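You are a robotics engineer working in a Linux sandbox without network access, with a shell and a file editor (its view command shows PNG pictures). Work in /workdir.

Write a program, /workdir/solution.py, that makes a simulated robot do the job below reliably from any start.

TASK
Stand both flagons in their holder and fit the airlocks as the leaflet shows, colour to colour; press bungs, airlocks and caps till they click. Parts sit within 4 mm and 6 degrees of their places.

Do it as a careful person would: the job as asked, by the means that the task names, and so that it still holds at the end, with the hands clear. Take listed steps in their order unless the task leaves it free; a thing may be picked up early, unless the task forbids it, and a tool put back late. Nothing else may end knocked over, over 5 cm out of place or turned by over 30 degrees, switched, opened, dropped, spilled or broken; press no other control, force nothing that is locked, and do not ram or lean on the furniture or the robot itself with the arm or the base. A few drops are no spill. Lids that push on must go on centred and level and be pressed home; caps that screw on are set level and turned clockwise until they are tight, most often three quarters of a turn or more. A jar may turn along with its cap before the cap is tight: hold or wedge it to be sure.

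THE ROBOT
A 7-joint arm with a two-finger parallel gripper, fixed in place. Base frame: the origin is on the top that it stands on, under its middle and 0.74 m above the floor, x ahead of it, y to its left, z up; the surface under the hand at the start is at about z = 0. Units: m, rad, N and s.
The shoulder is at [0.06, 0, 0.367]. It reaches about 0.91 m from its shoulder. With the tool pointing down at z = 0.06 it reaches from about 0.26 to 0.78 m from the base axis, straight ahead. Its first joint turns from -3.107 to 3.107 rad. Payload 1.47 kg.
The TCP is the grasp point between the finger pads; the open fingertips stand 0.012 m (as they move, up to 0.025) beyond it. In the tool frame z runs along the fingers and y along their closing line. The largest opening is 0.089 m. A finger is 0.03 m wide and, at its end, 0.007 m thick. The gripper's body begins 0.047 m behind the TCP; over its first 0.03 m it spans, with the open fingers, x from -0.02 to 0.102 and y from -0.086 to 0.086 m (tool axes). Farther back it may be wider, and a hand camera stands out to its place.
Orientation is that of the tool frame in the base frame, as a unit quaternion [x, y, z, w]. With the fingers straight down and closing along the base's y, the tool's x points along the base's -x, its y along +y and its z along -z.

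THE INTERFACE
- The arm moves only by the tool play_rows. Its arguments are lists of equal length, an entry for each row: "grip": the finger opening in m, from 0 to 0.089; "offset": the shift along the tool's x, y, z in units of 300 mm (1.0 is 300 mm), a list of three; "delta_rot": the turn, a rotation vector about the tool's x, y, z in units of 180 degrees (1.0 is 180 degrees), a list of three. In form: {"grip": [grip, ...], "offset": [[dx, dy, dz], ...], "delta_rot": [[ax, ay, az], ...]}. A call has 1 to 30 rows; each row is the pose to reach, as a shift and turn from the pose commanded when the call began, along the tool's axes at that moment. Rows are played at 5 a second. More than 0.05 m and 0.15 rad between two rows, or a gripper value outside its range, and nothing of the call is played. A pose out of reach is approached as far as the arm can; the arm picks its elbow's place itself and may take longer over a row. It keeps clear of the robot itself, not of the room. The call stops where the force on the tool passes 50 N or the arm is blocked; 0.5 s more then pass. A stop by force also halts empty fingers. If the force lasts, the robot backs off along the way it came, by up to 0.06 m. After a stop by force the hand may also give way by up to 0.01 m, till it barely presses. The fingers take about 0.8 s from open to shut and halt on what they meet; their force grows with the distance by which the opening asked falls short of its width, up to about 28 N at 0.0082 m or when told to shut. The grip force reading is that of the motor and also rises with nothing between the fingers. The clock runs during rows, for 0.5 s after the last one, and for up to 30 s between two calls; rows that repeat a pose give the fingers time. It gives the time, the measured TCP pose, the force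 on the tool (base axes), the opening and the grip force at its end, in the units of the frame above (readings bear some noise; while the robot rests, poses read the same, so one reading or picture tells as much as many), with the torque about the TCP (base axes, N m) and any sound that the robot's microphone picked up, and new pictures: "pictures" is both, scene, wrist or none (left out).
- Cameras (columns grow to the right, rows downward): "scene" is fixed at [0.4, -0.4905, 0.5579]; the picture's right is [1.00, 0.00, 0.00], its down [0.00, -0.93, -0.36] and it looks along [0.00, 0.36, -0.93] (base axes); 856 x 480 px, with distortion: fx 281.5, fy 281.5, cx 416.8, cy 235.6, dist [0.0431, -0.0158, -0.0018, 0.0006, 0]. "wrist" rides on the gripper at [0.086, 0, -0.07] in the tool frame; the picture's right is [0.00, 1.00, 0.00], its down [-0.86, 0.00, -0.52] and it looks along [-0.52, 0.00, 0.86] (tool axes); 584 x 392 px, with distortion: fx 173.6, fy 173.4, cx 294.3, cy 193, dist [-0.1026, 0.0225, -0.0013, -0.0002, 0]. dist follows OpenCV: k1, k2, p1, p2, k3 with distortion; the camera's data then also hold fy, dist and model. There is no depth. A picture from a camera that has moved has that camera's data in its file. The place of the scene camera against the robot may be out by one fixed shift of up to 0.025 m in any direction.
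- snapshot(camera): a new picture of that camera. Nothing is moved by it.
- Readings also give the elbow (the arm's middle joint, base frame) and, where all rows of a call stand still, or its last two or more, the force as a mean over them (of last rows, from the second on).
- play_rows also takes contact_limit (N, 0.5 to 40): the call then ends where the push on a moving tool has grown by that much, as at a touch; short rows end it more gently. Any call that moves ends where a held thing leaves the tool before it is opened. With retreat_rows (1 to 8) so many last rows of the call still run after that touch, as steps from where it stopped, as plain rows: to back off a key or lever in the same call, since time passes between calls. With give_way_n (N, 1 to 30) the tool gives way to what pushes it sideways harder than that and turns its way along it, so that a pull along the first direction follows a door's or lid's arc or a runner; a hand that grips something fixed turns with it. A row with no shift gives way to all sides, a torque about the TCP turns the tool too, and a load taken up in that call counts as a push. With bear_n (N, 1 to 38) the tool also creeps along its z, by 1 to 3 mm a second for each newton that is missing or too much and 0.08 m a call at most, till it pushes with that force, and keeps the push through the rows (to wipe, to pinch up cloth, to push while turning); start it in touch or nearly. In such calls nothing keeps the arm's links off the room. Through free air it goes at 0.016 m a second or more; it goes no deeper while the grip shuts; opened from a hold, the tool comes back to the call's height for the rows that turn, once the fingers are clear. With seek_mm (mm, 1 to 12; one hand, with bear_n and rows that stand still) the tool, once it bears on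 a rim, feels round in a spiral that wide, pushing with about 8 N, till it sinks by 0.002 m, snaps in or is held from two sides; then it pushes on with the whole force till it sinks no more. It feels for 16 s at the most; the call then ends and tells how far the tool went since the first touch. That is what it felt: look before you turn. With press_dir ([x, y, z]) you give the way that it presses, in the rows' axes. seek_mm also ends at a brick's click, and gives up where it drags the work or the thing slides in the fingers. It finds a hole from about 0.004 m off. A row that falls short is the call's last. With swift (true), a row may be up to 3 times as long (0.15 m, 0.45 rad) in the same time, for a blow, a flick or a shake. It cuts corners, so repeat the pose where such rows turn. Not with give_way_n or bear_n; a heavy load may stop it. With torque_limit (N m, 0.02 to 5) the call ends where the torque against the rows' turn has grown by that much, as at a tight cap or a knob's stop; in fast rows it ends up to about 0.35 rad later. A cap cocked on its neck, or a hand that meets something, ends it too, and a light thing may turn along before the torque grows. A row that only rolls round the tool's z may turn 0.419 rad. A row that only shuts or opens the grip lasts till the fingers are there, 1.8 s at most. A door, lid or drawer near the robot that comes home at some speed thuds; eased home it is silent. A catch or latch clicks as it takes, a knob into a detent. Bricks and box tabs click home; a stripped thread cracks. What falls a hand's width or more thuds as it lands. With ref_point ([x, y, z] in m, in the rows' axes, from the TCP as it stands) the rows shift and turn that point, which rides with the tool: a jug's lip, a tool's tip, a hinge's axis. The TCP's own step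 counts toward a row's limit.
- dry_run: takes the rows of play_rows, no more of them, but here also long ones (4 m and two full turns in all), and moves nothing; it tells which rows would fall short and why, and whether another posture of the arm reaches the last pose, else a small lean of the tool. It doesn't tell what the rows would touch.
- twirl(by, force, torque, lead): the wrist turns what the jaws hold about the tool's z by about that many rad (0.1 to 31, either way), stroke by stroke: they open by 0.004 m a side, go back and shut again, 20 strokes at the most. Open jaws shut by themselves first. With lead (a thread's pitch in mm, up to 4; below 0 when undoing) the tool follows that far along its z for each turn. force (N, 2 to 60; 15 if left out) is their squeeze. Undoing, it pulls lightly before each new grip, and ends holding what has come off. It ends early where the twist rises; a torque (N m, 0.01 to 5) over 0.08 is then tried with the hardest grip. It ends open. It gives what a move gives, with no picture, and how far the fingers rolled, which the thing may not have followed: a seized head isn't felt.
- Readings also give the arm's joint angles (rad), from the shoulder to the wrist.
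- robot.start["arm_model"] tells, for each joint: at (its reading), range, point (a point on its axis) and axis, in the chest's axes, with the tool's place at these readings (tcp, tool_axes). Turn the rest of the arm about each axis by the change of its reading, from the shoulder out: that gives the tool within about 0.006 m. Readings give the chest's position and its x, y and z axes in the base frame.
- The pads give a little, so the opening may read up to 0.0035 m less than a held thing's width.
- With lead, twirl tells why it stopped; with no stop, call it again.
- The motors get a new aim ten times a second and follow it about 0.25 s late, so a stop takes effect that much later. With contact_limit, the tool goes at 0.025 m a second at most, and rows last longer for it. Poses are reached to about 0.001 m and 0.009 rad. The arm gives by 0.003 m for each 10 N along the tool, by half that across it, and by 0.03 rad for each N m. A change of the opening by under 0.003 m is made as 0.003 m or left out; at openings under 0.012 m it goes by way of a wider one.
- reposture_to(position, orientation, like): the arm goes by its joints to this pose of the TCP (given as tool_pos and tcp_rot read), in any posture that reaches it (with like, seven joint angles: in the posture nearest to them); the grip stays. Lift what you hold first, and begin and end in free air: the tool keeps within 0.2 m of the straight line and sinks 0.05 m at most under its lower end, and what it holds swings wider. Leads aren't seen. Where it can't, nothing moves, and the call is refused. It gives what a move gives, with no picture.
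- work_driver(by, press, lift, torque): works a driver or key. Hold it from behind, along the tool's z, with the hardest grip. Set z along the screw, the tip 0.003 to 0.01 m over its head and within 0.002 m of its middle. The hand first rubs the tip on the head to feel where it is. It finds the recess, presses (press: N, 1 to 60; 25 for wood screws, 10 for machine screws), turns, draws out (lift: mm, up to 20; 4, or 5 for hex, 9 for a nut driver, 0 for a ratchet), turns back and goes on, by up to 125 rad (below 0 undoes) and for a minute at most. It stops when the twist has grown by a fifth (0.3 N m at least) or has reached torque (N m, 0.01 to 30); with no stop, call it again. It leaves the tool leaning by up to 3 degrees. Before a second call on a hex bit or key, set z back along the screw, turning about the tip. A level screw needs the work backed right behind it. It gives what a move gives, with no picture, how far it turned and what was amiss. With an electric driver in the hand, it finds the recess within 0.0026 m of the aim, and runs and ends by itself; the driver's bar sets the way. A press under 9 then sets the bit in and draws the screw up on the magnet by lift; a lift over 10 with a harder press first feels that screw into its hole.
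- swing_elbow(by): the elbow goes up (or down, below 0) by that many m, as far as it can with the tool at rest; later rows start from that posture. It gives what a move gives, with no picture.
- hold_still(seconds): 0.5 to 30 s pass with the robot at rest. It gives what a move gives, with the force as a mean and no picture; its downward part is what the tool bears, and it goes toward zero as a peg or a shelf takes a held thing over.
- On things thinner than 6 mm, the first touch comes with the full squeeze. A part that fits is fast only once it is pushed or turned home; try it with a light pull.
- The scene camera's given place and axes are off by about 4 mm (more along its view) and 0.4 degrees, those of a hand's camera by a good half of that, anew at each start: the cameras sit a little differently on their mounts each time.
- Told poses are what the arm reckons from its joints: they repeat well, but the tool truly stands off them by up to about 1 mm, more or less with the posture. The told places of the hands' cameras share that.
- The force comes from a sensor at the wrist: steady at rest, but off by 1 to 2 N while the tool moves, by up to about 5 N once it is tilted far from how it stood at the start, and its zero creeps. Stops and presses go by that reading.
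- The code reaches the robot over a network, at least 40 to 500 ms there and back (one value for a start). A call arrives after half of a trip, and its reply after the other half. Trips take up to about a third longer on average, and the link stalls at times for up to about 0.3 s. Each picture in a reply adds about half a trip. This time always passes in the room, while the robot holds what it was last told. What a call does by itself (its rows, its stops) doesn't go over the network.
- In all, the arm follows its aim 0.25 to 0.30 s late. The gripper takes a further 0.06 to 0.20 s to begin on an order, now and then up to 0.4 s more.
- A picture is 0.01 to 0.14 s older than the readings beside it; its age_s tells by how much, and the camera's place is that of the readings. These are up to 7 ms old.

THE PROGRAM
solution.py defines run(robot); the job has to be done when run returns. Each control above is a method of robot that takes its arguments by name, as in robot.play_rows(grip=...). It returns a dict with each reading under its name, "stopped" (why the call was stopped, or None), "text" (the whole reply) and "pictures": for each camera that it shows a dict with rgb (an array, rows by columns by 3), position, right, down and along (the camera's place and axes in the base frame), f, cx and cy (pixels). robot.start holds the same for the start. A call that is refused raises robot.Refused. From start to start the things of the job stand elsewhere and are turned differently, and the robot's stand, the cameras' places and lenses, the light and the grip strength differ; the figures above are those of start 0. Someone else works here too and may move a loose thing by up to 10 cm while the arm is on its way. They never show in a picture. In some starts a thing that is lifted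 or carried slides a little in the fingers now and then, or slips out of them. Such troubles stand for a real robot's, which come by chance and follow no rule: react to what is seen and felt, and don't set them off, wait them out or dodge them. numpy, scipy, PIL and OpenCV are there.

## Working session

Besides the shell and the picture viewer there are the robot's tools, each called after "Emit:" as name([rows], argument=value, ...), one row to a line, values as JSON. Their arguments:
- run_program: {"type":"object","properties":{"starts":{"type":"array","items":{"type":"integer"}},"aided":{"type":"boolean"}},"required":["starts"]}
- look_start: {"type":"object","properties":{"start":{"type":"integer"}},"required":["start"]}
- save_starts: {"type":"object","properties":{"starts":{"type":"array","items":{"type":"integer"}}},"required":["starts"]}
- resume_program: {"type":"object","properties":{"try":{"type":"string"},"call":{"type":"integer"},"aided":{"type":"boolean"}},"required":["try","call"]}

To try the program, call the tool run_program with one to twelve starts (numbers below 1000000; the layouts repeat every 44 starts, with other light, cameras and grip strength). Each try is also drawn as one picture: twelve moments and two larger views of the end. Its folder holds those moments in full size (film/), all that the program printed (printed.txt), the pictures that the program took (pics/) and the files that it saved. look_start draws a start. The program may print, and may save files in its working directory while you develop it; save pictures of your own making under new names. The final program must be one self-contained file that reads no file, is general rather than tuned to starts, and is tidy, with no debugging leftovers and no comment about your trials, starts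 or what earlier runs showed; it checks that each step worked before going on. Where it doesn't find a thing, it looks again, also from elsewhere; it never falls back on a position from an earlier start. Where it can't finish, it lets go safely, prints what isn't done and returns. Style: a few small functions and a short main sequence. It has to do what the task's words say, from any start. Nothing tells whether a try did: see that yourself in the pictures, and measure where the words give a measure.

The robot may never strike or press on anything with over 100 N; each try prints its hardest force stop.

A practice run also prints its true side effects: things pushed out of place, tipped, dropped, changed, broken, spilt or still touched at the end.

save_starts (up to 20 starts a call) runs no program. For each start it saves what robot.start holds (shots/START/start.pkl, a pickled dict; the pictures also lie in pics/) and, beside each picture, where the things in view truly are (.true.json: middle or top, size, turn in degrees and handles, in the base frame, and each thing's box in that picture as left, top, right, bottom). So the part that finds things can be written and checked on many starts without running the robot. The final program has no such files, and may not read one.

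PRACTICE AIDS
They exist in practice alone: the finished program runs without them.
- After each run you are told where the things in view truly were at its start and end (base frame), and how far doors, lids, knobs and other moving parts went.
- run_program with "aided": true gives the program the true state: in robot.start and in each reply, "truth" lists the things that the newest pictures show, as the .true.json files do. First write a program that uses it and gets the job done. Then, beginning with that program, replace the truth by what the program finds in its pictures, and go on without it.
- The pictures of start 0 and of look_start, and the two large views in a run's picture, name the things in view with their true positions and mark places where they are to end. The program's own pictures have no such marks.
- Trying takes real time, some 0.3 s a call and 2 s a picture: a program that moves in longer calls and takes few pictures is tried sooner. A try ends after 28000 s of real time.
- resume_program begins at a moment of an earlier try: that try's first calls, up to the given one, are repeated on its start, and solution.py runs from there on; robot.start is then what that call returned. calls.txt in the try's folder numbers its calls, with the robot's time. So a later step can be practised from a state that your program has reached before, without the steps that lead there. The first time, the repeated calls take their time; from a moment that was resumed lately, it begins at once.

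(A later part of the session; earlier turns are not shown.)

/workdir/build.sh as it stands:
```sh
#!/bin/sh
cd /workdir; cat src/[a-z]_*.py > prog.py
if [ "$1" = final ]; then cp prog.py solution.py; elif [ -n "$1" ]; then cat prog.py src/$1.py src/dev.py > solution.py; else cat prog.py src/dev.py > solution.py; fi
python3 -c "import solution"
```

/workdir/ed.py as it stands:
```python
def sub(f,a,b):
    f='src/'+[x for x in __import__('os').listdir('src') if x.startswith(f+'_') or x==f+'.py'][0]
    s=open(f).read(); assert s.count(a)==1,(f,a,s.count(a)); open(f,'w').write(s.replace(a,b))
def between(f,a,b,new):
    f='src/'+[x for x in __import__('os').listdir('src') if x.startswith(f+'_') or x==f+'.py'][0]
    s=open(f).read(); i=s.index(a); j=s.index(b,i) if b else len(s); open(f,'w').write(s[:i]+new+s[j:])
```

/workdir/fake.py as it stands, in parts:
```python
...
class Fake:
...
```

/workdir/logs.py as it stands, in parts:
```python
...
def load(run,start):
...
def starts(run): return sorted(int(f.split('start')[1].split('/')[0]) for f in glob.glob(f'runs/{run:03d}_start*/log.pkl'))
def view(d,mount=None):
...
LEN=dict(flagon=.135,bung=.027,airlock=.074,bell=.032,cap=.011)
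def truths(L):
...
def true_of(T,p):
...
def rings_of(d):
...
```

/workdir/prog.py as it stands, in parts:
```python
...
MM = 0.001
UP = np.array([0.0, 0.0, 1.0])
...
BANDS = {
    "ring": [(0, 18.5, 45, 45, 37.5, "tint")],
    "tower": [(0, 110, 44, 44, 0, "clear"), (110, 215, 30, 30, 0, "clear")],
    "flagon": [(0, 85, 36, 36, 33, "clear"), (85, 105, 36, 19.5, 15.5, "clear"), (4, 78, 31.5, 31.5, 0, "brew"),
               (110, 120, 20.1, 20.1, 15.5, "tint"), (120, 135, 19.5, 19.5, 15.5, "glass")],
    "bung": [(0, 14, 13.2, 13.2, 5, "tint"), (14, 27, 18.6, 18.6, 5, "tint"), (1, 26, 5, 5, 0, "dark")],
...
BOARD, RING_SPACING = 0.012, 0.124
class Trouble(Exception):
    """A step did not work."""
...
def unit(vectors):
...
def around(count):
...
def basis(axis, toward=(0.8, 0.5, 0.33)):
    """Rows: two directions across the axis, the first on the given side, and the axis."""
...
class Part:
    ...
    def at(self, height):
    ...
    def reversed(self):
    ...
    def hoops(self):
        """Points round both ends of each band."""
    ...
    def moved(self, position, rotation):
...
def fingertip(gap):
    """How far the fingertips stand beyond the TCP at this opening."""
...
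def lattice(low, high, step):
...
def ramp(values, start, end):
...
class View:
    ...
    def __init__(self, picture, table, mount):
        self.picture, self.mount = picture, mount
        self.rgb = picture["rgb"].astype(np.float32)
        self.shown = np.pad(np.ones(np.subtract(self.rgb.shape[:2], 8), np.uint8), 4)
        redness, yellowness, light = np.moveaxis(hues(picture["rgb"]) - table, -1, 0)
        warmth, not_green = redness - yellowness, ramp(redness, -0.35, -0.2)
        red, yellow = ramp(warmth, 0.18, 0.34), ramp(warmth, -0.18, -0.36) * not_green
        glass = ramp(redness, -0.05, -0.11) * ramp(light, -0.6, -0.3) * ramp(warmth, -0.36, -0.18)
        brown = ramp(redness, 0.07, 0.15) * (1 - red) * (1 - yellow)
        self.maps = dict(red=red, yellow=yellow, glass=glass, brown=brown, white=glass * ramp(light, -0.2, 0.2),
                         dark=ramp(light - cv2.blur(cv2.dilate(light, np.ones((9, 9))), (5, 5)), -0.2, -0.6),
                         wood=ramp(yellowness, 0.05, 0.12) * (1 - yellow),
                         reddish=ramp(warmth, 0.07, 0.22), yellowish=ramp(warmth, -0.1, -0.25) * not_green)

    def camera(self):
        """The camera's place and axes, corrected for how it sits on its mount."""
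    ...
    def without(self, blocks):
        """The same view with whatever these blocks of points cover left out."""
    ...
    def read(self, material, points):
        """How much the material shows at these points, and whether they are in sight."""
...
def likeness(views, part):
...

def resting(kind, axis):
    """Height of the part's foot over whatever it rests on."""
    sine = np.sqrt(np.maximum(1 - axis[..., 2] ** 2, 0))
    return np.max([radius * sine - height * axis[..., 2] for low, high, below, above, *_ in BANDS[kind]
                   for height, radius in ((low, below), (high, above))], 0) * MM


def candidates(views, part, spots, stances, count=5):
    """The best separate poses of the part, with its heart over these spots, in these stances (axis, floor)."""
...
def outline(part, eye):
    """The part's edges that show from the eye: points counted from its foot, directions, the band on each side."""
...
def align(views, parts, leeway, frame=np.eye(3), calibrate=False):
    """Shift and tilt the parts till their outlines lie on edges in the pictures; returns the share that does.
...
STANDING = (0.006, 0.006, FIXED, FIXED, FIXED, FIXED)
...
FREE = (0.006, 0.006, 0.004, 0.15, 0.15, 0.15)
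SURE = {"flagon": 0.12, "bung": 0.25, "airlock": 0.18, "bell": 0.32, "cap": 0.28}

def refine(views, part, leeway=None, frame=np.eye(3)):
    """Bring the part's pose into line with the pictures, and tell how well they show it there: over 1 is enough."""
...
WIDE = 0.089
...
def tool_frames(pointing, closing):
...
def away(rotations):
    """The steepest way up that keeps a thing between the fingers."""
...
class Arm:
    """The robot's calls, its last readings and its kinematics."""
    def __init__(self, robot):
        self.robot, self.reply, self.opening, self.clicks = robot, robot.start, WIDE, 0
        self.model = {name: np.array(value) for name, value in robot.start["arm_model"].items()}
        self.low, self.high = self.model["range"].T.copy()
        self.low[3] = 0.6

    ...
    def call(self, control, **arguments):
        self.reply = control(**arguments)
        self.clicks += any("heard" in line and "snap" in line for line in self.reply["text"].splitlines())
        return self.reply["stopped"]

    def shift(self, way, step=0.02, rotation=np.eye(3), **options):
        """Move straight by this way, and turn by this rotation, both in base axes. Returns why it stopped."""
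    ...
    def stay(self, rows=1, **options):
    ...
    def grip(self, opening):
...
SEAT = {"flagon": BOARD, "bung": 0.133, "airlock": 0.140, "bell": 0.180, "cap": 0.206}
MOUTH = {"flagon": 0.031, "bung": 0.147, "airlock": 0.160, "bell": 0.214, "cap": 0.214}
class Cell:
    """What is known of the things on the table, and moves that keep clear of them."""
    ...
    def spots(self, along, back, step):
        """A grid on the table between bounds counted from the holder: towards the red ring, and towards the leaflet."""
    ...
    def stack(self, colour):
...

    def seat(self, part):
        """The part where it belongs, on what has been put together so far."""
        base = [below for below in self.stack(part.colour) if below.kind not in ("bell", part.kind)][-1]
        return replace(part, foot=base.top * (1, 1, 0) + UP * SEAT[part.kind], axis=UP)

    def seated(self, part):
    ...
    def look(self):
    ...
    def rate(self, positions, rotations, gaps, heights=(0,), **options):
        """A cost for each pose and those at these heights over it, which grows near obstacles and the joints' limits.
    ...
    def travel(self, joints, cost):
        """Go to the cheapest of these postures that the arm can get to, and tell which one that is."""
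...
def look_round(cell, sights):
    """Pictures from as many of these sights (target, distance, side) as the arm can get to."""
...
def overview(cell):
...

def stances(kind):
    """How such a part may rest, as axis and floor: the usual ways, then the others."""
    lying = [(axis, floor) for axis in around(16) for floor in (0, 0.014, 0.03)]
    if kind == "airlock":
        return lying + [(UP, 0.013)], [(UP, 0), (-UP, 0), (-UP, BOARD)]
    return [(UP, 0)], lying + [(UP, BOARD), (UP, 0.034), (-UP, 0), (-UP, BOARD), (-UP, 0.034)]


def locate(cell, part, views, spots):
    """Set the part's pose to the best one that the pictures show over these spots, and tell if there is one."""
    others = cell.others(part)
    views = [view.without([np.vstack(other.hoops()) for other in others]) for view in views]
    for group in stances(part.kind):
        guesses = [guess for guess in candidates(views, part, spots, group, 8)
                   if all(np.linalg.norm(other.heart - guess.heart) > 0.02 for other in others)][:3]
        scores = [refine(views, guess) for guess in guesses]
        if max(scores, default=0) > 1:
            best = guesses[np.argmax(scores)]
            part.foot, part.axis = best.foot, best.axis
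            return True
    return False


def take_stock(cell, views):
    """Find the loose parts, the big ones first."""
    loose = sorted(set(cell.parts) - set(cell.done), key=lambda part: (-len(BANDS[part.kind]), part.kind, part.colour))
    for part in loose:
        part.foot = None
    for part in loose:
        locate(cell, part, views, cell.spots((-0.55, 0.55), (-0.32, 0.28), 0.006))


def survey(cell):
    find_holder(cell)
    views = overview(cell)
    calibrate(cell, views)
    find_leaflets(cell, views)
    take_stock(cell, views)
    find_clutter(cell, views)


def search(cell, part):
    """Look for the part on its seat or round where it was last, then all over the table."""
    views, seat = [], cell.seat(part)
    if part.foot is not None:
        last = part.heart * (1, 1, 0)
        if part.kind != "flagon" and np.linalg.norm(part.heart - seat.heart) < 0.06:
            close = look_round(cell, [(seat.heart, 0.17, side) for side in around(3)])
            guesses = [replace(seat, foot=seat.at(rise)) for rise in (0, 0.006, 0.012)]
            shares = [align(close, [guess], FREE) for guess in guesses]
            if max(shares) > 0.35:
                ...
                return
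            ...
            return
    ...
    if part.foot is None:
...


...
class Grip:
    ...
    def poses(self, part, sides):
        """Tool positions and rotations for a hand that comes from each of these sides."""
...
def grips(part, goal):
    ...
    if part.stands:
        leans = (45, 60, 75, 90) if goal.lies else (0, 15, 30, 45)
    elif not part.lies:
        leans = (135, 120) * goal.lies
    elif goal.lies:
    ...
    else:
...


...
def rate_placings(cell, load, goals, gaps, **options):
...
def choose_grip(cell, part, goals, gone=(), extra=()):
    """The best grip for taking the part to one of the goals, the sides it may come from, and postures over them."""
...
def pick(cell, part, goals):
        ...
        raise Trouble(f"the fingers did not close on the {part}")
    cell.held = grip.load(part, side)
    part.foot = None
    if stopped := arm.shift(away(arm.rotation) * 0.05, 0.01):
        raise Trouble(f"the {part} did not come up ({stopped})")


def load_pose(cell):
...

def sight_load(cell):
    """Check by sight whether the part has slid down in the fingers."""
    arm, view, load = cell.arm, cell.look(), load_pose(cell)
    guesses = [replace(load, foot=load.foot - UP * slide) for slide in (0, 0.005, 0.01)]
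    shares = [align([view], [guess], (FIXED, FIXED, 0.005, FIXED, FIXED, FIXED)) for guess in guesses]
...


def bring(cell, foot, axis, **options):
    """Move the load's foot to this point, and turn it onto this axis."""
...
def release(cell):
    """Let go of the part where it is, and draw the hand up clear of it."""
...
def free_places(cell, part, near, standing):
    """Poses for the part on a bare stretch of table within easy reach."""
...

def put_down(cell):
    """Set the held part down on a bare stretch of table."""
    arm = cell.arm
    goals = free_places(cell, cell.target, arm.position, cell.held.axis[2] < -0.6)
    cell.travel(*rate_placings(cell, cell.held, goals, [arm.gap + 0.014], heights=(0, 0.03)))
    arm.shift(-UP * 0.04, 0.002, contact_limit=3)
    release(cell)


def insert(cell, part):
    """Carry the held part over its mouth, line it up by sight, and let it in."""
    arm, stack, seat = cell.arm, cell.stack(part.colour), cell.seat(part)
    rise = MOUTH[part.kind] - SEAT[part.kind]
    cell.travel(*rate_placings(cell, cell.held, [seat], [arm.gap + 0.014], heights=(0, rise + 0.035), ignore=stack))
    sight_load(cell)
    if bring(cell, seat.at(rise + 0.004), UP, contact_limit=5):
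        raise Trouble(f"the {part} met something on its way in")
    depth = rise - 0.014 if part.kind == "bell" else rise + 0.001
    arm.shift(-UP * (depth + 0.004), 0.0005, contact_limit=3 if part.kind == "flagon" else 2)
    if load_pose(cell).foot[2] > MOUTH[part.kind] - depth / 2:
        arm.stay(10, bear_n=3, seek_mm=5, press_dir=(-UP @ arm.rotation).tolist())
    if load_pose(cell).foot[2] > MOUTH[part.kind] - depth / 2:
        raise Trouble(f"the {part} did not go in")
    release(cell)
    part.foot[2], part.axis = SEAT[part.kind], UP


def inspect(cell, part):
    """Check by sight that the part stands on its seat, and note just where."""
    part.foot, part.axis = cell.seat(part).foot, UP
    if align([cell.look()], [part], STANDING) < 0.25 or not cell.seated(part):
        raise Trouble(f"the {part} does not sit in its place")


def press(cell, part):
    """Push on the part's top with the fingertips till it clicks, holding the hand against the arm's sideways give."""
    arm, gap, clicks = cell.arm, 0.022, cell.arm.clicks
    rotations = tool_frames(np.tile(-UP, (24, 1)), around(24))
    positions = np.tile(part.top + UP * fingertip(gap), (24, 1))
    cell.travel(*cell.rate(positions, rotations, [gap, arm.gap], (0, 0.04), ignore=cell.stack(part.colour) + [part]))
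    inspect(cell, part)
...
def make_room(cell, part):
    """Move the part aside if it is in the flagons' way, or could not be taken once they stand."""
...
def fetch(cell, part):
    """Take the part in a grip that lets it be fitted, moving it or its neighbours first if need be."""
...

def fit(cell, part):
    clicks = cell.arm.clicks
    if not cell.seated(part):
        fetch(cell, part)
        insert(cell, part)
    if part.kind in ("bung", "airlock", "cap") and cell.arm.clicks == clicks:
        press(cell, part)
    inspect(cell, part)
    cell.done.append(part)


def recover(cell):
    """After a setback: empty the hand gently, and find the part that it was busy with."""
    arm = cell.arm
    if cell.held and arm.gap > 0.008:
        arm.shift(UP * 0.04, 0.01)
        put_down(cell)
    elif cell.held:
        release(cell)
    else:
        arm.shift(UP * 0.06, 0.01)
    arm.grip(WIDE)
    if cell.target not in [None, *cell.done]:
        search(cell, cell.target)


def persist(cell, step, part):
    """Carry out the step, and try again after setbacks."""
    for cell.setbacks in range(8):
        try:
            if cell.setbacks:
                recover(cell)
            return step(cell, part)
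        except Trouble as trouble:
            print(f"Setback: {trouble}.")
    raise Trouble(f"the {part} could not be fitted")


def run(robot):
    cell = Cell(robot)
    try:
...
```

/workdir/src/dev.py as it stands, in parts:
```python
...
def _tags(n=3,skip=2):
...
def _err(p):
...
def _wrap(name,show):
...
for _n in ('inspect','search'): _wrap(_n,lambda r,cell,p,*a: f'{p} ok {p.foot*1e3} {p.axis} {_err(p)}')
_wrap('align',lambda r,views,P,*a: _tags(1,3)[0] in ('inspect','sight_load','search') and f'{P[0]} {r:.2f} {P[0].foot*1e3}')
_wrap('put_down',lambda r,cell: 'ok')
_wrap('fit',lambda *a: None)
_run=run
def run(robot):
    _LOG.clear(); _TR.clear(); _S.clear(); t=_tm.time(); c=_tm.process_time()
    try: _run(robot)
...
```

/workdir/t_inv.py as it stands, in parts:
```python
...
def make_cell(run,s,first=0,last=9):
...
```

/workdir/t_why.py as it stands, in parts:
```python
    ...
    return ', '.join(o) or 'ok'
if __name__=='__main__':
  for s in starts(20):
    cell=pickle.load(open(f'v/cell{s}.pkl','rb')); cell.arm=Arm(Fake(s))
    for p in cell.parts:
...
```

View /workdir/v/a.jpg

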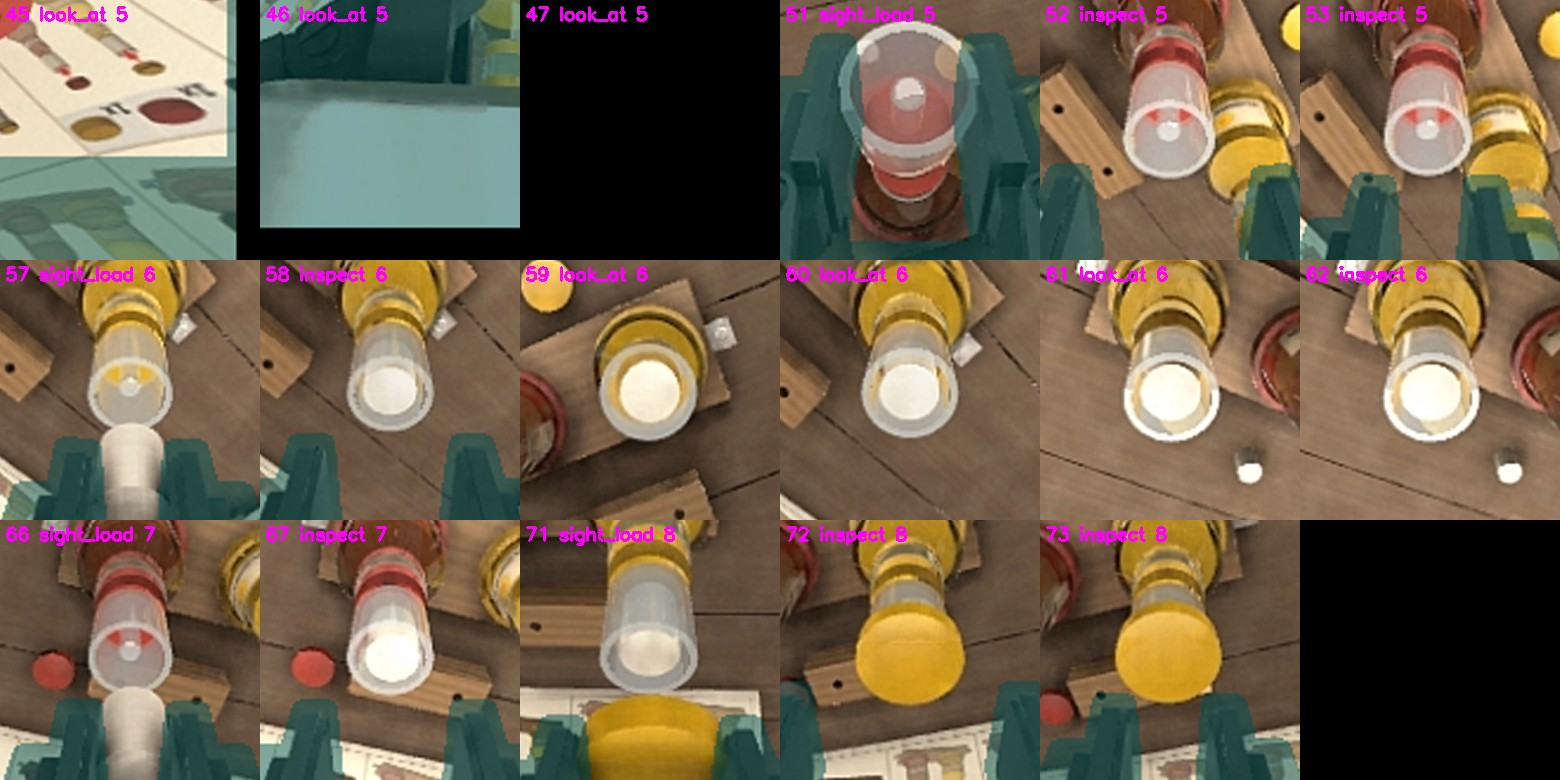

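```bash
cd /workdir && python3 - <<'E'
from logs import *
for run in (22,23):
  L=load(run,1); last=None
  for i,d in enumerate(L):
    t=d['truth'] or []
    r=[(x['name'][:9],x['centre'],x['tilt'],x['foot_top_z']) for x in t if ('bell' in x['name'] and x['centre'][2]>.1)]
    a=[x['centre'][:2] for x in t if x['name'].endswith('airlock') and x['centre'][2]>.1]
    if r and (r,a)!=last: print(run,i,d['tag'][0],[x[1:] for x in r],a); last=(r,a)
E
awk '/pick (yellow|red) bell/,/^insert/' runs/023_start1/trace.txt | grep -v "reposture\|^align" | cut -c1-150
```

```text
23 57 sight_load [([0.481, -0.257, 0.265], 0, [0.249, 0.281])] [[0.481, -0.257], [0.393, -0.171]]
23 58 inspect [([0.481, -0.257, 0.196], 0, [0.18, 0.212])] [[0.481, -0.257], [0.393, -0.171]]
23 66 sight_load [([0.481, -0.257, 0.196], 0, [0.18, 0.212]), ([0.393, -0.172, 0.265], 0, [0.249, 0.281])] [[0.481, -0.257], [0.393, -0.171]]
23 67 inspect [([0.481, -0.257, 0.196], 0, [0.18, 0.212]), ([0.392, -0.173, 0.196], 0, [0.18, 0.212])] [[0.481, -0.257], [0.393, -0.171]]
23 72 inspect [([0.481, -0.26, 0.196], 0, [0.18, 0.212]), ([0.392, -0.173, 0.196], 0, [0.18, 0.212])] [[0.481, -0.257], [0.393, -0.171]]
23 73 inspect [([0.481, -0.259, 0.196], 5, [0.179, 0.213]), ([0.392, -0.173, 0.196], 0, [0.18, 0.212])] [[0.481, -0.257], [0.393, -0.171]]
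23 78 inspect [([0.481, -0.259, 0.196], 5, [0.179, 0.213]), ([0.394, -0.174, 0.196], 1, [0.18, 0.212])] [[0.481, -0.257], [0.393, -0.171]]
23 79 inspect [([0.481, -0.259, 0.196], 5, [0.179, 0.213]), ([0.394, -0.174, 0.196], 2, [0.18, 0.212])] [[0.481, -0.257], [0.393, -0.171]]
pick yellow bell ok
LOOK 57 sight_load insert
sight_load [ 481.3 -257.7  249.4] [-0.1 -0.1 57.3] err [ 0.2 -0.8  0.4] truetilt 0
  293 shift bring p [ 480.5 -257.3  262.3] F [-0.1 -0.2  0.3] gap 21.6 
  294 shift insert p [ 481.  -258.   240.3] F [ 0.2 -0.1  0.5] gap 21.6 stopped in row 30: the force on the tool changed by as much as was asked; the 
  295 stay grip p [ 481.  -258.   240.3] F [0.1 0.  0.1] gap 35.6 
  296 shift release p [ 480.8 -257.4  290.2] F [-0.1 -0.2  0. ] gap 35.6 
insert yellow bell ok
pick red bell ok
LOOK 66 sight_load insert
sight_load [ 393.3 -171.4  252.2] [-0.2 -0.1 57.3] err [0.2 0.6 3.2] truetilt 0
  327 shift bring p [ 392.9 -172.   259.4] F [-0.2  0.1 -0.1] gap 21.3 
  328 shift insert p [ 393.1 -172.1  240.1] F [-0.1  0.   0.6] gap 21.3 stopped in row 27: the force on the tool changed by as much as was asked; the 
  329 stay grip p [ 393.1 -172.1  240. ] F [-0.2  0.2  0.2] gap 35.1 
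  330 shift release p [ 393.  -172.1  289.7] F [-0.2  0.  -0.2] gap 35.1 
insert red bell ok
```

```bash
cd /workdir && awk '/pick (yellow|red) cap/,/^press/' runs/023_start1/trace.txt | grep -v "reposture\|^align" | sed 's/stopped in row \([0-9]*\): .*/STOP\1/; s/  */ /g' | cut -c1-200
```

```text
pick yellow cap ok
LOOK 71 sight_load insert
sight_load [ 480.9 -257.9 249.5] [-0.2 0. 57.3] err [-0.1 -0.9 -0. ] truetilt 0
 347 shift bring p [ 482. -256.6 246.5] F [ 0. -0.2 0.3] gap 40.8 
 348 shift insert p [ 481.5 -256.7 241.8] F [-0.2 -0.1 0.1] gap 40.8 STOP11
 349 stay insert p [ 484.8 -252.3 237. ] F [-1.1 -1.5 3.4] gap 40.8 the tool went since the first touch: [0.0028, 0.0046, 0.0007]
 350 stay grip p [ 486.1 -251.2 235.8] F [-0.2 -0.2 -0.1] gap 54.8 
 351 shift release p [ 485.8 -250.9 286.3] F [-0.3 -0.3 -0.1] gap 54.8 
insert yellow cap ok
LOOK 72 inspect press
inspect yellow cap ok [ 479.9 -257.7 206. ] [0. 0. 1.] err [-1.1 -0.7 -1.5] truetilt 0
 354 stay grip p [ 483.1 -253.7 282.2] F [0. 0. 0.] gap 21.9 
 355 shift press p [ 480.1 -257.5 249.9] F [-0.2 0.1 -0.1] gap 21.9 
 356 stay press p [ 480.5 -257.4 250.2] F [-0.3 0.1 -0.1] gap 21.9 
 357 shift press p [ 479.9 -258.1 247.1] F [-0.3 -0.1 -0.1] gap 21.9 
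 358 shift press p [ 480.3 -257.6 245. ] F [-0.1 0.1 0.1] gap 21.9 
 359 shift press p [ 480.4 -257.7 244.8] F [ 0.1 -0.1 2.8] gap 21.9 
 360 shift press p [ 480.7 -257.9 244.6] F [-1.6 1. 7.9] gap 21.9 
 361 shift press p [ 480.6 -258. 244.5] F [-1.2 1.8 10.8] gap 21.9 
 362 shift press p [ 480.4 -257.9 244.3] F [-1.3 1.8 13.6] gap 22.4 
 363 shift press p [ 480.7 -258.2 244.1] F [-3. 2.8 18.7] gap 22.7 
 364 shift press p [ 480.3 -257.1 243.4] F [-3.9 3. 22.1] gap 17.5 heard: snap
 365 shift press p [ 480.5 -257.1 249.8] F [-0.2 0. -0.1] gap 21.9 STOP7
 366 shift press p [ 479.9 -257.2 290.1] F [ 0. -0.2 0. ] gap 21.9 
press yellow cap ok
pick red cap ok
LOOK 77 sight_load insert
sight_load [ 393.3 -171.8 249.4] [ 0. 0.1 57.3] err [-0.7 1.2 -0.1] truetilt 0
 385 shift bring p [ 391.9 -171.7 243.4] F [0. 0. 0.1] gap 40.8 
 386 shift insert p [ 392.6 -171.6 239.9] F [-0.3 0.2 0.5] gap 40.8 STOP10
 387 stay insert p [ 393.6 -172.5 233.8] F [-0.5 0.7 0.5] gap 40.8 STOP10
 388 stay grip p [ 393.6 -172.5 233.8] F [-0.1 0. 0. ] gap 54.8 
 389 shift release p [ 393.8 -172.7 284. ] F [-0.2 -0.3 -0.1] gap 54.8 
insert red cap ok
LOOK 78 inspect press
inspect red cap ok [ 392.1 -169.7 206. ] [ 0. -0. 1.] err [-0.9 1.3 -1.5] truetilt 0
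 392 stay grip p [ 393.7 -172.4 281.9] F [-0.1 0. -0.1] gap 21.9 
 393 shift press p [ 391.5 -169.7 250.4] F [ 0. -0.3 0.1] gap 21.9 
 394 stay press p [ 391.5 -169.8 250.3] F [-0.1 -0.1 0. ] gap 21.9 
 395 shift press p [ 392. -169.8 247.8] F [-0.1 0. 0. ] gap 21.9 
 396 shift press p [ 392.3 -169.7 245.3] F [-0.2 -0.1 0. ] gap 21.9 
 397 shift press p [ 392.6 -170. 244.6] F [-0.8 0.5 3.9] gap 21.9 
 398 shift press p [ 392.7 -170. 244.4] F [-1.7 0.6 7.5] gap 21.9 
 399 shift press p [ 392.9 -169.9 244.3] F [-2.9 0.9 13. ] gap 21.9 
 400 shift press p [ 392.8 -169.7 244.1] F [-3.5 0.8 16.4] gap 22.4 
 401 shift press p [ 392.6 -170.1 243.7] F [-3. 1.9 20. ] gap 22.4 
 402 shift press p [ 393. -170.2 243.5] F [-3.9 2.4 23.5] gap 22.7 
 403 shift press p [ 391.9 -170.6 242.7] F [-4.4 0.9 25.8] gap 21.9 heard: snap
 404 shift press p [ 391.6 -169. 244.7] F [-0.3 0. 0. ] gap 22.4 STOP7
 405 shift press p [ 391.2 -168.6 285. ] F [-0.3 0. -0.5] gap 22.4 
press red cap ok
```

```bash
cd /workdir && cat > t_mouth.py <<'E'
from logs import *
import sys
for run,s in eval(sys.argv[1]):
  L=load(run,s)
  for i,d in enumerate(L):
    if d['tag'][0]!='sight_load' and d['tag'][0]!='insert': continue
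    h=Part(**d['held']).moved(d['p'],d['R'])
    if h.kind=='flagon': b=min(rings_of(d),key=lambda r:np.linalg.norm(r.foot-h.foot))
    else: b=[Part(**d['parts'][k]) for k in d['done'] if d['parts'][k]['colour']==h.colour and d['parts'][k]['kind']!='bell'][-1]
    v=view(d).without([np.vstack(h.hoops())]); q=replace(b); a=align([v],[q],STANDING); T=truths([d])
    n=sum(v.read('dark',b.foot+outline(b,v.camera()[0])[0])[1]>0)
    print(run,s,i,h.kind,'lean %.0f'%np.degrees(np.arccos(-d['held']['axis'][2])),'n',n,'share %.2f'%a,'shift',((q.foot-b.foot)*1e3)[:2].round(1), *([] if b.kind=='ring' else ['diff err old',(true_of(T,b)[1]-true_of(T,h)[1])[:2].round(1),'new',(true_of(T,q)[1]-true_of(T,h)[1])[:2].round(1)]))
E
python3 t_mouth.py "[(23,1),(23,3)]"
```

```text
23 1 12 flagon lean 15 n 101 share 0.86 shift [-0.2 -0.4]
23 1 17 flagon lean 0 n 92 share 0.70 shift [0.  0.3]
23 1 27 bung lean 0 n 243 share 0.46 shift [0.9 1.1] diff err old [-1.8 -1.8] new [-1.  -0.8]
23 1 33 bung lean 0 n 244 share 0.30 shift [-0.3  0.1] diff err old [ 0.4 -0.8] new [ 0.2 -0.6]
23 1 39 airlock lean 75 n 35 share 0.48 shift [-0.5 -0.6] diff err old [-0.2  1.2] new [-0.7  0.6]
23 1 51 airlock lean 60 n 36 share 0.72 shift [-1.9 -1.9] diff err old [-0.   1.8] new [-1.9 -0.1]
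23 1 57 bell lean 0 n 109 share 0.62 shift [0.2 0.2] diff err old [-0.6 -0.1] new [-0.4  0.1]
23 1 66 bell lean 0 n 108 share 0.44 shift [-0.6  0.4] diff err old [-0.4 -1.4] new [-0.9 -1. ]
23 1 71 cap lean 15 n 129 share 0.49 shift [-1.  -0.1] diff err old [-0.2  0. ] new [-1.2 -0. ]
23 1 77 cap lean 0 n 97 share 0.54 shift [-0.5  1.9] diff err old [ 0.5 -2. ] new [ 0.  -0.1]
23 3 30 flagon lean 0 n 93 share 0.65 shift [ 0. -0.]
23 3 39 flagon lean 15 n 103 share 0.66 shift [ 0.2 -0.3]
23 3 44 bung lean 0 n 243 share 0.40 shift [-1.4  0.3] diff err old [ 1.8 -1.3] new [ 0.5 -0.9]
23 3 50 bung lean 15 n 258 share 0.39 shift [0.3 0.5] diff err old [ 0.1 -1.2] new [ 0.4 -0.8]
```

```bash
cd /workdir && python3 - <<'E'
from ed import *
sub('b','''brown=brown, white=glass * ramp(light, -0.2, 0.2),
''','''brown=brown, white=glass * ramp(light, -0.2, 0.2),
                         light=light,
''')
sub('b','def resting(','''def lightness(views, part, height, radius):
    """Mean lightness on this circle round the part's axis."""
    points = part.at(height) + around(16) @ basis(part.axis) * radius
    values, seen = np.hstack([view.read("light", points) for view in views])
    return values @ seen / max(seen.sum(), 1)


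def hollowness(views, part):
    """How much darker than its wall the top of a bell or cap looks. A top that isn't seen gets a middling value."""
    radius = BANDS[part.kind][0][2] * MM
    facing = [view for view in views if unit(view.camera()[0] - part.top) @ part.axis > 0.3]
    if not facing:
        return 0.15
    return lightness(views, part, part.length / 2, radius * 0.95) - lightness(facing, part, part.length, radius / 2)


def resting(''')
between('f','def stances(','def survey(','''def stances(kind):
    """Groups of ways in which such a part may rest, each as axis and floor. The usual ones come first."""
    lying = [(axis, floor) for axis in around(16) for floor in (0, 0.014, 0.03)]
    if kind == "airlock":
        return [lying + [(UP, 0.013)], [(UP, 0), (-UP, 0), (-UP, BOARD)]]
    on_end = [[(axis, floor) for floor in (0, BOARD, 0.034)] for axis in (UP, -UP)]
    askew = [(unit(side + UP * slope), 0) for side in around(12) for slope in {"bung": [0.46], "cap": [2.5]}.get(kind, [])]
    return [[(UP, 0)], lying, *on_end] + [askew] * bool(askew)


def locate(cell, part, views, spots, thorough=False):
    """Set the part's pose to the best one that the pictures show over these spots, and tell if there is one."""
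    others, best = cell.others(part), 1
    views = [view.without([np.vstack(other.hoops()) for other in others]) for view in views]
    for rank, group in enumerate(stances(part.kind)):
        guesses = [guess for guess in candidates(views, part, spots, group, 8)
                   if all(np.linalg.norm(other.heart - guess.heart) > 0.02 for other in others)]
        for guess in guesses[:3]:
            score = refine(views, guess) * (0.9 if rank else 1)
            if score > best:
                best, part.foot, part.axis = score, guess.foot, guess.axis
        if best > 1 and not thorough:
            break
    return best > 1


def take_stock(cell, views):
    """Find the loose parts that aren't where they were, the big ones first."""
    loose = sorted(set(cell.parts) - set(cell.done), key=lambda part: (-len(BANDS[part.kind]), part.kind, part.colour))
    for part in loose:
        if part.foot is not None and likeness(views, part) < 0.6:
            part.foot = None
    for part in loose:
        if part.foot is None:
            locate(cell, part, views, cell.spots((-0.7, 0.55), (-0.36, 0.28), 0.006))


''')
between('f','def search(',None,'''def shows_seated(cell, part, views):
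    """Tell if the pictures show the part on its seat, and note just where."""
    seat = cell.seat(part)
    part.foot, part.axis = seat.foot, UP
    if part.kind == "bell":
        return lightness(views, seat, seat.length, 0.0065) > lightness(views, seat, 0.034, 0.0155) - 0.1
    return align(views, [part], STANDING) > 0.25 and cell.seated(part)


def find_on_stack(cell, part):
    """Look whether the part sits on its stack, if only askew."""
    seat = cell.seat(part)
    views = look_round(cell, [(seat.heart, 0.17 + seat.length, side) for side in around(3)])
    guesses = [replace(seat, foot=seat.at(rise)) for rise in (0, 0.006, 0.012)]
    shares = [align(views, [guess], FREE) for guess in guesses]
    part.foot, part.axis = guesses[np.argmax(shares)].foot, guesses[np.argmax(shares)].axis
    return max(shares) > 0.35 and (not cell.seated(part) or shows_seated(cell, part, views))


def examine(cell, part, views):
    """Settle from close by how the part rests, and which end is which."""
    spot = part.heart * (1, 1, 0)
    sides = unit(part.axis * (1, 1, 0)) * [[1], [-1]] if part.lies else around(3)
    with suppress(Trouble):
        close = look_round(cell, [(part.heart, 0.14 + part.length, side, 0.6) for side in sides])
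        locate(cell, part, views + close, spot + lattice((-0.03, -0.03, 0), (0.03, 0.03, 0), 0.003), thorough=True)
        if part.kind in ("bell", "cap") and hollowness(close, part) > hollowness(close, part.reversed()):
            part.foot, part.axis = part.top, -part.axis


def search(cell, part):
    """Look for the part on its stack or round where it was last, then all over the table."""
    views = []
    if part.foot is not None:
        last = part.heart
        if np.linalg.norm(last - cell.seat(part).heart) < 0.1 and find_on_stack(cell, part):
            return
        part.foot = None
        views = look_round(cell, [(last * (1, 1, 0), 0.3, side) for side in around(3)])
        locate(cell, part, views, last + lattice((-0.18, -0.18, 0), (0.18, 0.18, 0), 0.005), thorough=True)
    if part.foot is None:
        views += overview(cell)
        take_stock(cell, views)
    if part.foot is None:
        raise Trouble(f"the {part} is not in sight")
    if part.kind not in ("flagon", "airlock"):
        examine(cell, part, views)


''')
sub('g','leans = (45, 60, 75, 90) if goal.lies','leans = (52, 45, 60, 75, 90) if goal.lies')
sub('g','leans = (135, 120) * goal.lies','leans = (128, 135, 120) * goal.lies')
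sub('g','''def sight_load(cell):
    """Check by sight whether the part has slid down in the fingers."""
    arm, view, load = cell.arm, cell.look(), load_pose(cell)
''','''def sight_mouth(cell, view):
    """Correct by sight the place of what the load goes into."""
    base = cell.base(cell.held)
    seen = replace(base)
    if (cell.held.kind != "airlock" and align([view.without([np.vstack(load_pose(cell).hoops())])], [seen], STANDING) > 0.25
            and np.linalg.norm(seen.foot - base.foot) < 0.004):
        base.foot = seen.foot


def sight_load(cell, view):
    """Check by sight whether the part has slid down in the fingers."""
    arm, load = cell.arm, load_pose(cell)
''')
sub('e','''    def seat(self, part):
        """The part where it belongs, on what has been put together so far."""
        base = [below for below in self.stack(part.colour) if below.kind not in ("bell", part.kind)][-1]
        return replace(part, foot=base.top * (1, 1, 0) + UP * SEAT[part.kind], axis=UP)
''','''    def base(self, part):
        """What the part goes into, of what has been put together so far."""
        return [below for below in self.stack(part.colour) if below.kind not in ("bell", part.kind)][-1]

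    def seat(self, part):
        """The part where it belongs."""
        return replace(part, foot=self.base(part).top * (1, 1, 0) + UP * SEAT[part.kind], axis=UP)
''')
between('g','def put_down(',None,'''def put_down(cell):
    """Set the held part down on a bare stretch of table, turned so that it can be taken from there to its seat."""
    arm, part = cell.arm, cell.target
    goals = free_places(cell, part, arm.position, cell.held.axis[2] < -0.6)
    joints, cost = rate_placings(cell, cell.held, goals, [arm.gap + 0.014], heights=(0, 0.03))
    cell.travel(joints, cost + [0 if choose_grip(cell, goal, [cell.seat(part)]) else 30 for goal in goals])
    arm.shift(-UP * 0.045, 0.002, contact_limit=3)
    release(cell)


def let_in(cell, part):
    """Lower the load into its mouth. Where it catches on the rim, lean on it lightly, then feel round for the way in."""
    arm, rise = cell.arm, MOUTH[part.kind] - SEAT[part.kind]
    depth = rise - 0.014 if part.kind == "bell" else rise + 0.001
    arm.shift(-UP * (depth + 0.004), 0.0005, contact_limit=3 if part.kind == "flagon" else 2)
    for feeling in ({}, {"seek_mm": 2}, {"seek_mm": 6}, None):
        if load_pose(cell).foot[2] < MOUTH[part.kind] - depth / 2:
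            return
        if feeling is None:
            raise Trouble(f"the {part} did not go in")
        arm.stay(10, bear_n=3, press_dir=(-UP @ arm.rotation).tolist(), **feeling)


def insert(cell, part):
    """Carry the held part over its mouth, line it up by sight, and let it in."""
    arm, rise = cell.arm, MOUTH[part.kind] - SEAT[part.kind]
    cell.travel(*rate_placings(cell, cell.held, [cell.seat(part)], [arm.gap + 0.014], heights=(0, rise + 0.035),
                               ignore=cell.stack(part.colour)))
    view = cell.look()
    sight_load(cell, view)
    sight_mouth(cell, view)
    if bring(cell, cell.seat(part).at(rise + 0.004), UP, contact_limit=5):
        raise Trouble(f"the {part} met something on its way in")
    let_in(cell, part)
    release(cell)


def inspect(cell, part):
    if not shows_seated(cell, part, [cell.look()]):
        raise Trouble(f"the {part} does not sit in its place")


def press(cell, part):
    """Push on the part's top with the fingertips till it clicks, holding the hand against the arm's sideways give."""
    arm, gap = cell.arm, 0.022
    rotations = tool_frames(np.tile(-UP, (24, 1)), around(24))
    positions = np.tile(cell.seat(part).top + UP * fingertip(gap), (24, 1))
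    cell.travel(*cell.rate(positions, rotations, [gap, arm.gap], (0, 0.04), ignore=cell.stack(part.colour) + [part]))
    inspect(cell, part)
    arm.grip(gap)
    aim = part.top + UP * fingertip(gap)
    arm.shift(aim + UP * 0.006 - arm.position, 0.008, contact_limit=6)
    arm.stay(2)
    rest, push, drift, asked = arm.force, np.zeros(3), np.zeros(3), np.zeros(3)
    while not arm.clicked and push[2] < 46 and arm.position[2] > aim[2] - 0.005:
        sideways = (push / 6700 if push[2] > 2 else aim - arm.position) * (1, 1, 0)
        drift += 0.4 * sideways * (push[2] > 2)
        step = 0.7 * sideways + drift - UP * (0.0025 if push[2] < 35 else 0.0015)
        asked += step
        if arm.shift(step, 0.001):
            break
        push = arm.force - rest
    arm.shift(-asked, 0.002)
    arm.shift(UP * 0.04, 0.01)
    if not arm.clicked:
        raise Trouble(f"the {part} did not click")


''')
sub('g','''    cell.held = grip.load(part, side)
    part.foot = None
''','''    cell.held, part.foot, arm.clicked = grip.load(part, side), None, False
''')
sub('d','self.opening, self.clicks = robot, robot.start, WIDE, 0','self.opening, self.clicked = robot, robot.start, WIDE, False')
sub('d','self.clicks += any(','self.clicked |= any(')
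between('z','def fit(',None,'''def fit(cell, part):
    cell.target = part
    if not cell.seated(part):
        fetch(cell, part)
        insert(cell, part)
    if part.kind in ("bung", "airlock", "cap") and not cell.arm.clicked:
        press(cell, part)
    inspect(cell, part)
    cell.done.append(part)


def let_go(cell):
    """Empty the hand gently, and draw it up."""
    arm = cell.arm
    arm.shift(away(arm.rotation) * 0.05, 0.01)
    if cell.held and arm.gap > 0.008:
        put_down(cell)
    elif cell.held:
        release(cell)


def persist(cell, step, *parts):
    """Carry out the step. After a setback, let go, find the part in question, and try again."""
    for cell.setbacks in range(8):
        try:
            if cell.setbacks:
                let_go(cell)
                if cell.target not in [None, *cell.done]:
                    search(cell, cell.target)
            return step(cell, *parts)
        except (Trouble, cell.arm.robot.Refused) as trouble:
            print(f"Setback: {trouble}.")
    raise Trouble("too many setbacks")


def run(robot):
    cell = Cell(robot)
    try:
        persist(cell, survey)
        for part in cell.parts[2:]:
            persist(cell, make_room, part)
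        for part in cell.parts:
            persist(cell, fit, part)
        print("Both flagons stand in the holder with their airlocks fitted.")
    except Trouble as trouble:
        print(f"Stopped after {trouble}. Not done:", ", ".join(str(part) for part in cell.parts if part not in cell.done))
    with suppress(Trouble, robot.Refused):
        let_go(cell)
''')
sub('dev',"_wrap('fit',lambda *a: None)","""_wrap('fit',lambda *a: None)
_wrap('hollowness',lambda r,*a: '%.2f'%r)
_wrap('lightness',lambda r,*a: _tags(1,3)[0]=='shows_seated' and '%.2f'%r)
_wrap('sight_mouth',lambda r,cell,*a: f'{cell.base(cell.held).foot*1e3} {_err(cell.base(cell.held)) if cell.held.kind!="flagon" else ""}')""")
sub('dev',"('inspect','sight_load','search')","('shows_seated','sight_mouth','find_on_stack')")
E
./build.sh; cat > t_exam.py <<'E'
from t_inv import *
L,cell,V=make_cell(24,1)
for k,idx,c in ((6,(9,10,11),(.65,-.234)),(6,(14,15,16),(.466,.039)),(8,(17,18,19),(.508,-.157)),(2,(20,21,22),(.62,-.165)),(2,(25,26,27),(.311,.199)),(3,(30,31,32),(.584,-.048)),(9,(35,36,37),(.479,-.153)),(7,(40,41,42),(.551,-.056)),(1,(45,46,47),(.511,.075))):
    for p in cell.parts: p.foot=None
    p=cell.parts[k]; W=[view(L[i]) for i in idx]; t=time.time()
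    r0=prog.refine; sc=[]
    def r1(v,q,*a):
        s=r0(v,q,*a); sc.append('%.1f@%.0f'%(s,np.degrees(np.arccos(np.clip(q.axis[2],-1,1))))); return s
    prog.refine=r1
    ok=locate(cell,p,W,np.r_[c,0]+lattice((-.03,-.03,0),(.03,.03,0),.003),True); prog.refine=r0
    print(p,ok,'%.0fs'%(time.time()-t),*sc,end=' ')
    if ok:
        x,e=true_of(truths([L[i] for i in idx]),p); print('err',e.round(1),p.axis.round(2),x['tilt'],*(['hollow %.2f %.2f'%(hollowness(W,p),hollowness(W,p.reversed()))] if p.kind in('bell','cap') else []))
    else: print()
L=load(23,1)
for i in (53,57,58,59,60,61,62,66,67,71,77):
    d=L[i]; a=min([Part(**p) for p in d['parts'] if p['kind']=='airlock' and p['foot'] is not None],key=lambda a:np.linalg.norm(a.top-d['p'])); s=Part('bell','red',a.foot+UP*.04,UP); W=[view(d)]
    print(i,'%.2f'%(lightness(W,s,.032,.0065)-lightness(W,s,.034,.0155)),end='; ')
E
timeout 550 python3 t_exam.py
```

```text
yellow bell True 2s 2.3@0 0.7@102 0.4@79 2.3@0 1.8@180 err [ 0.6 -0.  -0. ] [-0.  0.  1.] 0 hollow -0.38 0.15
yellow bell True 1s 0.3@0 1.7@89 0.3@0 0.1@0 0.0@0 0.3@180 0.1@180 0.1@180 err [ 0.6 -0.2  1.5] [ 1.   -0.01  0.01] 90 hollow 0.14 1.51
yellow cap True 2s 1.8@0 0.4@96 0.5@113 0.2@114 1.8@0 0.2@0 1.2@180 0.2@180 2.4@1 err [ 0.4 -0.   0.3] [-0.    0.02  1.  ] 0 hollow -0.37 0.15
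yellow bung True 4s 1.7@0 0.1@0 0.1@0 0.3@85 0.1@80 0.4@92 1.7@0 0.2@0 0.1@0 0.5@180 0.1@180 0.2@180 0.4@86 0.4@99 err [ 0.8 -0.7 -0.5] [-0.  0.  1.] 0
yellow bung True 3s 0.5@0 0.1@0 0.2@0 2.3@89 0.3@111 0.3@92 0.4@0 0.4@0 0.2@0 0.4@180 0.2@180 0.1@180 2.4@89 0.4@64 0.2@62 err [0.2 0.  1.2] [ 1.   -0.    0.02] 90
red bung True 3s 0.3@0 0.3@0 3.4@67 0.4@92 0.4@99 0.3@0 0.2@0 0.2@0 0.5@180 0.2@180 0.1@180 3.5@64 err [ 0.4 -0.1  1.8] [0.46 0.78 0.43] 65
red cap True 2s 1.2@0 0.8@92 0.3@99 0.4@98 1.2@0 0.4@0 1.5@0 1.4@180 0.3@180 1.2@180 2.2@27 err [0.3 0.4 0.3] [-0.44 -0.13  0.89] 158 hollow 0.24 0.15
red bell True 1s 0.8@0 2.6@91 2.5@90 0.8@0 0.3@0 0.7@180 0.2@180 err [0.4 0.9 1. ] [-0.01  1.   -0.01] 90 hollow 0.15 0.15
red flagon False 2s 0.7@91 0.2@180 
53 -0.15; 57 -0.13; 58 0.18; 59 0.33; 60 0.20; 61 0.24; 62 0.24; 66 -0.15; 67 0.19; 71 0.18; 77 0.19; 
```

```bash
cd /workdir && python3 - <<'E'
from ed import *
sub('f','0.034, 0.0155) - 0.1','0.034, 0.0155) + 0.02')
sub('b','''        return 0.15
    return lightness(views, part, part.length / 2, radius * 0.95) - lightness(facing, part, part.length, radius / 2)''','''        return 0.2
    wall = max(lightness(views, part, height, radius - 0.0012) for height in (part.length / 2, part.length))
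    return wall - lightness(facing, part, part.length, radius / 2)''')
sub('c','"flagon": 0.12','"flagon": 0.08')
sub('f','''                best, part.foot, part.axis = score, guess.foot, guess.axis
''','''                best, part.foot = score, guess.foot
                part.axis = guess.axis if abs(guess.axis[2]) < 0.995 else UP * np.sign(guess.axis[2])
''')
E
./build.sh; cat > t_grip.py <<'E'
from logs import *
import time,sys,prog
from fake import Fake
def d(p,c): return '%s%s:'%(p.colour[0],p.kind[:2])+('NONE' if not c else '%.0f%s%s%s/%.0f'%(np.degrees(c[0].lean),'+-'[c[0].flip<0],'t' if c[0].play<.012 else '','@%d'%(c[0].low*1e3) if p.kind=='airlock' else '',c[3].min()))
def pick(cell,p,goals):
    c=choose_grip(cell,p,goals); cell.target=p
    if not c or len(o)>12: o.append(d(p,c)); raise Trouble
    aside=goals[0].foot[2]<.1 and p.kind!='flagon'
    if aside or c[3].min()>5 or p.kind=='airlock': o.append('['*aside+d(p,c)+']'*aside)
    cell.held=c[0].load(p,c[1][0]); p.foot=None; cell.near=c[0].poses(replace(p,foot=goals[0].foot),c[1][:1])[0][0]
def put_down(cell):
    p=cell.target; G=free_places(cell,p,cell.near,cell.held.axis[2]<-.6)
    cost=rate_placings(cell,cell.held,G,[.05],heights=(0,.03))[1]+[0 if choose_grip(cell,g,[cell.seat(p)]) else 30 for g in G]
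    if not np.isfinite(cost.min()): o.append('NOPLACE'); raise Trouble
    g=G[cost.argmin()%len(G)]; p.foot,p.axis=g.foot,g.axis; cell.held=None
def search(cell,p):
    if p.foot is None: o.append('?'); p.foot,p.axis=free_places(cell,p,cell.centre,True)[0].foot,UP
prog.pick=pick; prog.put_down=put_down; prog.search=search
def plan(cell):
    global o
    o=[]
    try:
        for p in cell.parts[2:]: make_room(cell,p)
        o.append('|')
        for p in cell.parts:
            fetch(cell,p); seat=cell.seat(p); p.foot,p.axis=seat.foot,UP; cell.done.append(p); cell.held=None
    except Trouble as t: o.append('FAIL %s'%t)
    return o
if __name__=='__main__':
  for s in map(int,sys.argv[1:]):
    cell=pickle.load(open(f'v/cell{s}.pkl','rb')); cell.arm=Arm(Fake(s)); t=time.time()
    r=plan(cell); print(s,'%.0fs'%(time.time()-t),*r,flush=True)
E
timeout 500 python3 t_grip.py 3 0 2 7 9 13 15 & timeout 500 python3 t_grip.py 22 23 24 25 27 42; wait
```

```text
Traceback (most recent call last):
  File "/workdir/t_grip.py", line 32, in <module>
    r=plan(cell); print(s,'%.0fs'%(time.time()-t),*r,flush=True)
  File "/workdir/t_grip.py", line 26, in plan
    fetch(cell,p); seat=cell.seat(p); p.foot,p.axis=seat.foot,UP; cell.done.append(p); cell.held=None
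    ~~~~~^^^^^^^^
  File "/workdir/prog.py", line 1171, in fetch
    pick(cell, part, [cell.seat(part)])
    ~~~~^^^^^^^^^^^^^^^^^^^^^^^^^^^^^^^
  File "/workdir/t_grip.py", line 9, in pick
    if aside or c[3].min()>5 or p.kind=='airlock': o.append('['*aside+d(p,c)+']'*aside)
                                                            ~~~^~~~~~
TypeError: can't multiply sequence by non-int of type 'numpy.bool'
Traceback (most recent call last):
  File "/workdir/t_grip.py", line 32, in <module>
    r=plan(cell); print(s,'%.0fs'%(time.time()-t),*r,flush=True)
  File "/workdir/t_grip.py", line 26, in plan
    fetch(cell,p); seat=cell.seat(p); p.foot,p.axis=seat.foot,UP; cell.done.append(p); cell.held=None
    ~~~~~^^^^^^^^
  File "/workdir/prog.py", line 1171, in fetch
    pick(cell, part, [cell.seat(part)])
    ~~~~^^^^^^^^^^^^^^^^^^^^^^^^^^^^^^^
  File "/workdir/t_grip.py", line 9, in pick
    if aside or c[3].min()>5 or p.kind=='airlock': o.append('['*aside+d(p,c)+']'*aside)
                                                            ~~~^~~~~~
TypeError: can't multiply sequence by non-int of type 'numpy.bool'
```

```bash
cd /workdir && sed -i "s/aside=goals\[0\].foot\[2\]<.1 and/aside=bool(goals[0].foot[2]<.1) and/" t_grip.py; export OMP_NUM_THREADS=1; timeout 500 python3 t_grip.py 3 0 2 7 9 13 15 2>&1 | tail -12 & timeout 500 python3 t_grip.py 22 23 24 25 27 42 2>&1 | tail -12; wait
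```

```text
22 17s [yai:90-t@-4/3] | yai:60+@40/0 rai:75-@54/3
23 24s [yai:90-t@40/8] | yai:60-@40/0 rai:60+@40/1 rca:15-/5
24 29s [yai:90-@-4/0] [rai:45-t@40/10] | yai:90-@40/2 rai:60-@40/0
25 22s [rai:90-@-4/1] | [yai:60+@2/1] yai:60+@40/2 rai:60-@40/1
27 10s | yai:60+@40/0 rai:75+@40/5
42 24s [rai:90+t@25/8] | yai:60+@40/1 rai:60-@40/1
3 30s [yai:0+@37/14] | yai:60+@40/0 rai:90+t@40/11
0 8s | yai:60+@40/2 rai:60+@40/6 ybe:45-t/7 ?
2 16s [yai:90+@-4/3] | yai:60+@40/1 rai:60+@40/1
7 17s [yai:52-@40/1] | rbu:30-/9 yai:60+@40/1 rai:15-@40/1
9 16s | yai:90+@40/0 rai:60+@54/3
13 29s [yai:0-@37/10] [rai:52+@40/1] | yai:60+@40/0 rai:60+@40/0
15 28s [yai:52+@40/1] [rai:90-@40/3] | yai:60+@40/0 rai:60+@40/1
```

```bash
cd /workdir && ./build.sh && cat > sm.py <<'E'
"sm.py run [start..]: summary of setbacks and end state"
from logs import *
import sys,re
run=int(sys.argv[1])
for s in map(int,sys.argv[2:]) if sys.argv[2:] else starts(run):
    D=f'runs/{run:03d}_start{s}/'; tr=open(D+'trace.txt').read().splitlines(); L=load(run,s)
    print('==',s,tr[-1],'looks',len(L),'seeks',sum('went since' in l or 'let_in' in l and 'stay' in l for l in tr),'aside',sum(l.startswith('put_down') for l in tr),'snapF',[int(float(re.search(r'F \[.*\s(\S+?)\s*\] gap',l)[1])) for l in tr if 'snap' in l])
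    for l in open(D+'printed.txt').read().splitlines():
        if not l.startswith('Both'): print('  ',l[:150])
    T={}
    for d in L:
        for x in d['truth'] or []:
            if x['centre'][2]>.07 and d['centre'] is not None and np.linalg.norm((x['centre']-d['centre'])[:2])<.08 and x['name'].split()[-1] in LEN: T[x['name'].split()[-1],(x['centre']-d['centre'])@d['frame'][:,0]>0]=x
    for side in (False,True):
        if ('flagon',side) in T: f=np.array(T['flagon',side]['centre']); print('   ',*['%s %.0f/%d/%.0f'%(k[:3],np.linalg.norm((T[k,side]['centre']-f)[:2])*1e3,T[k,side]['tilt'],T[k,side]['centre'][2]*1e3) for k in LEN if (k,side) in T])
E
```

```text
(no output)
```

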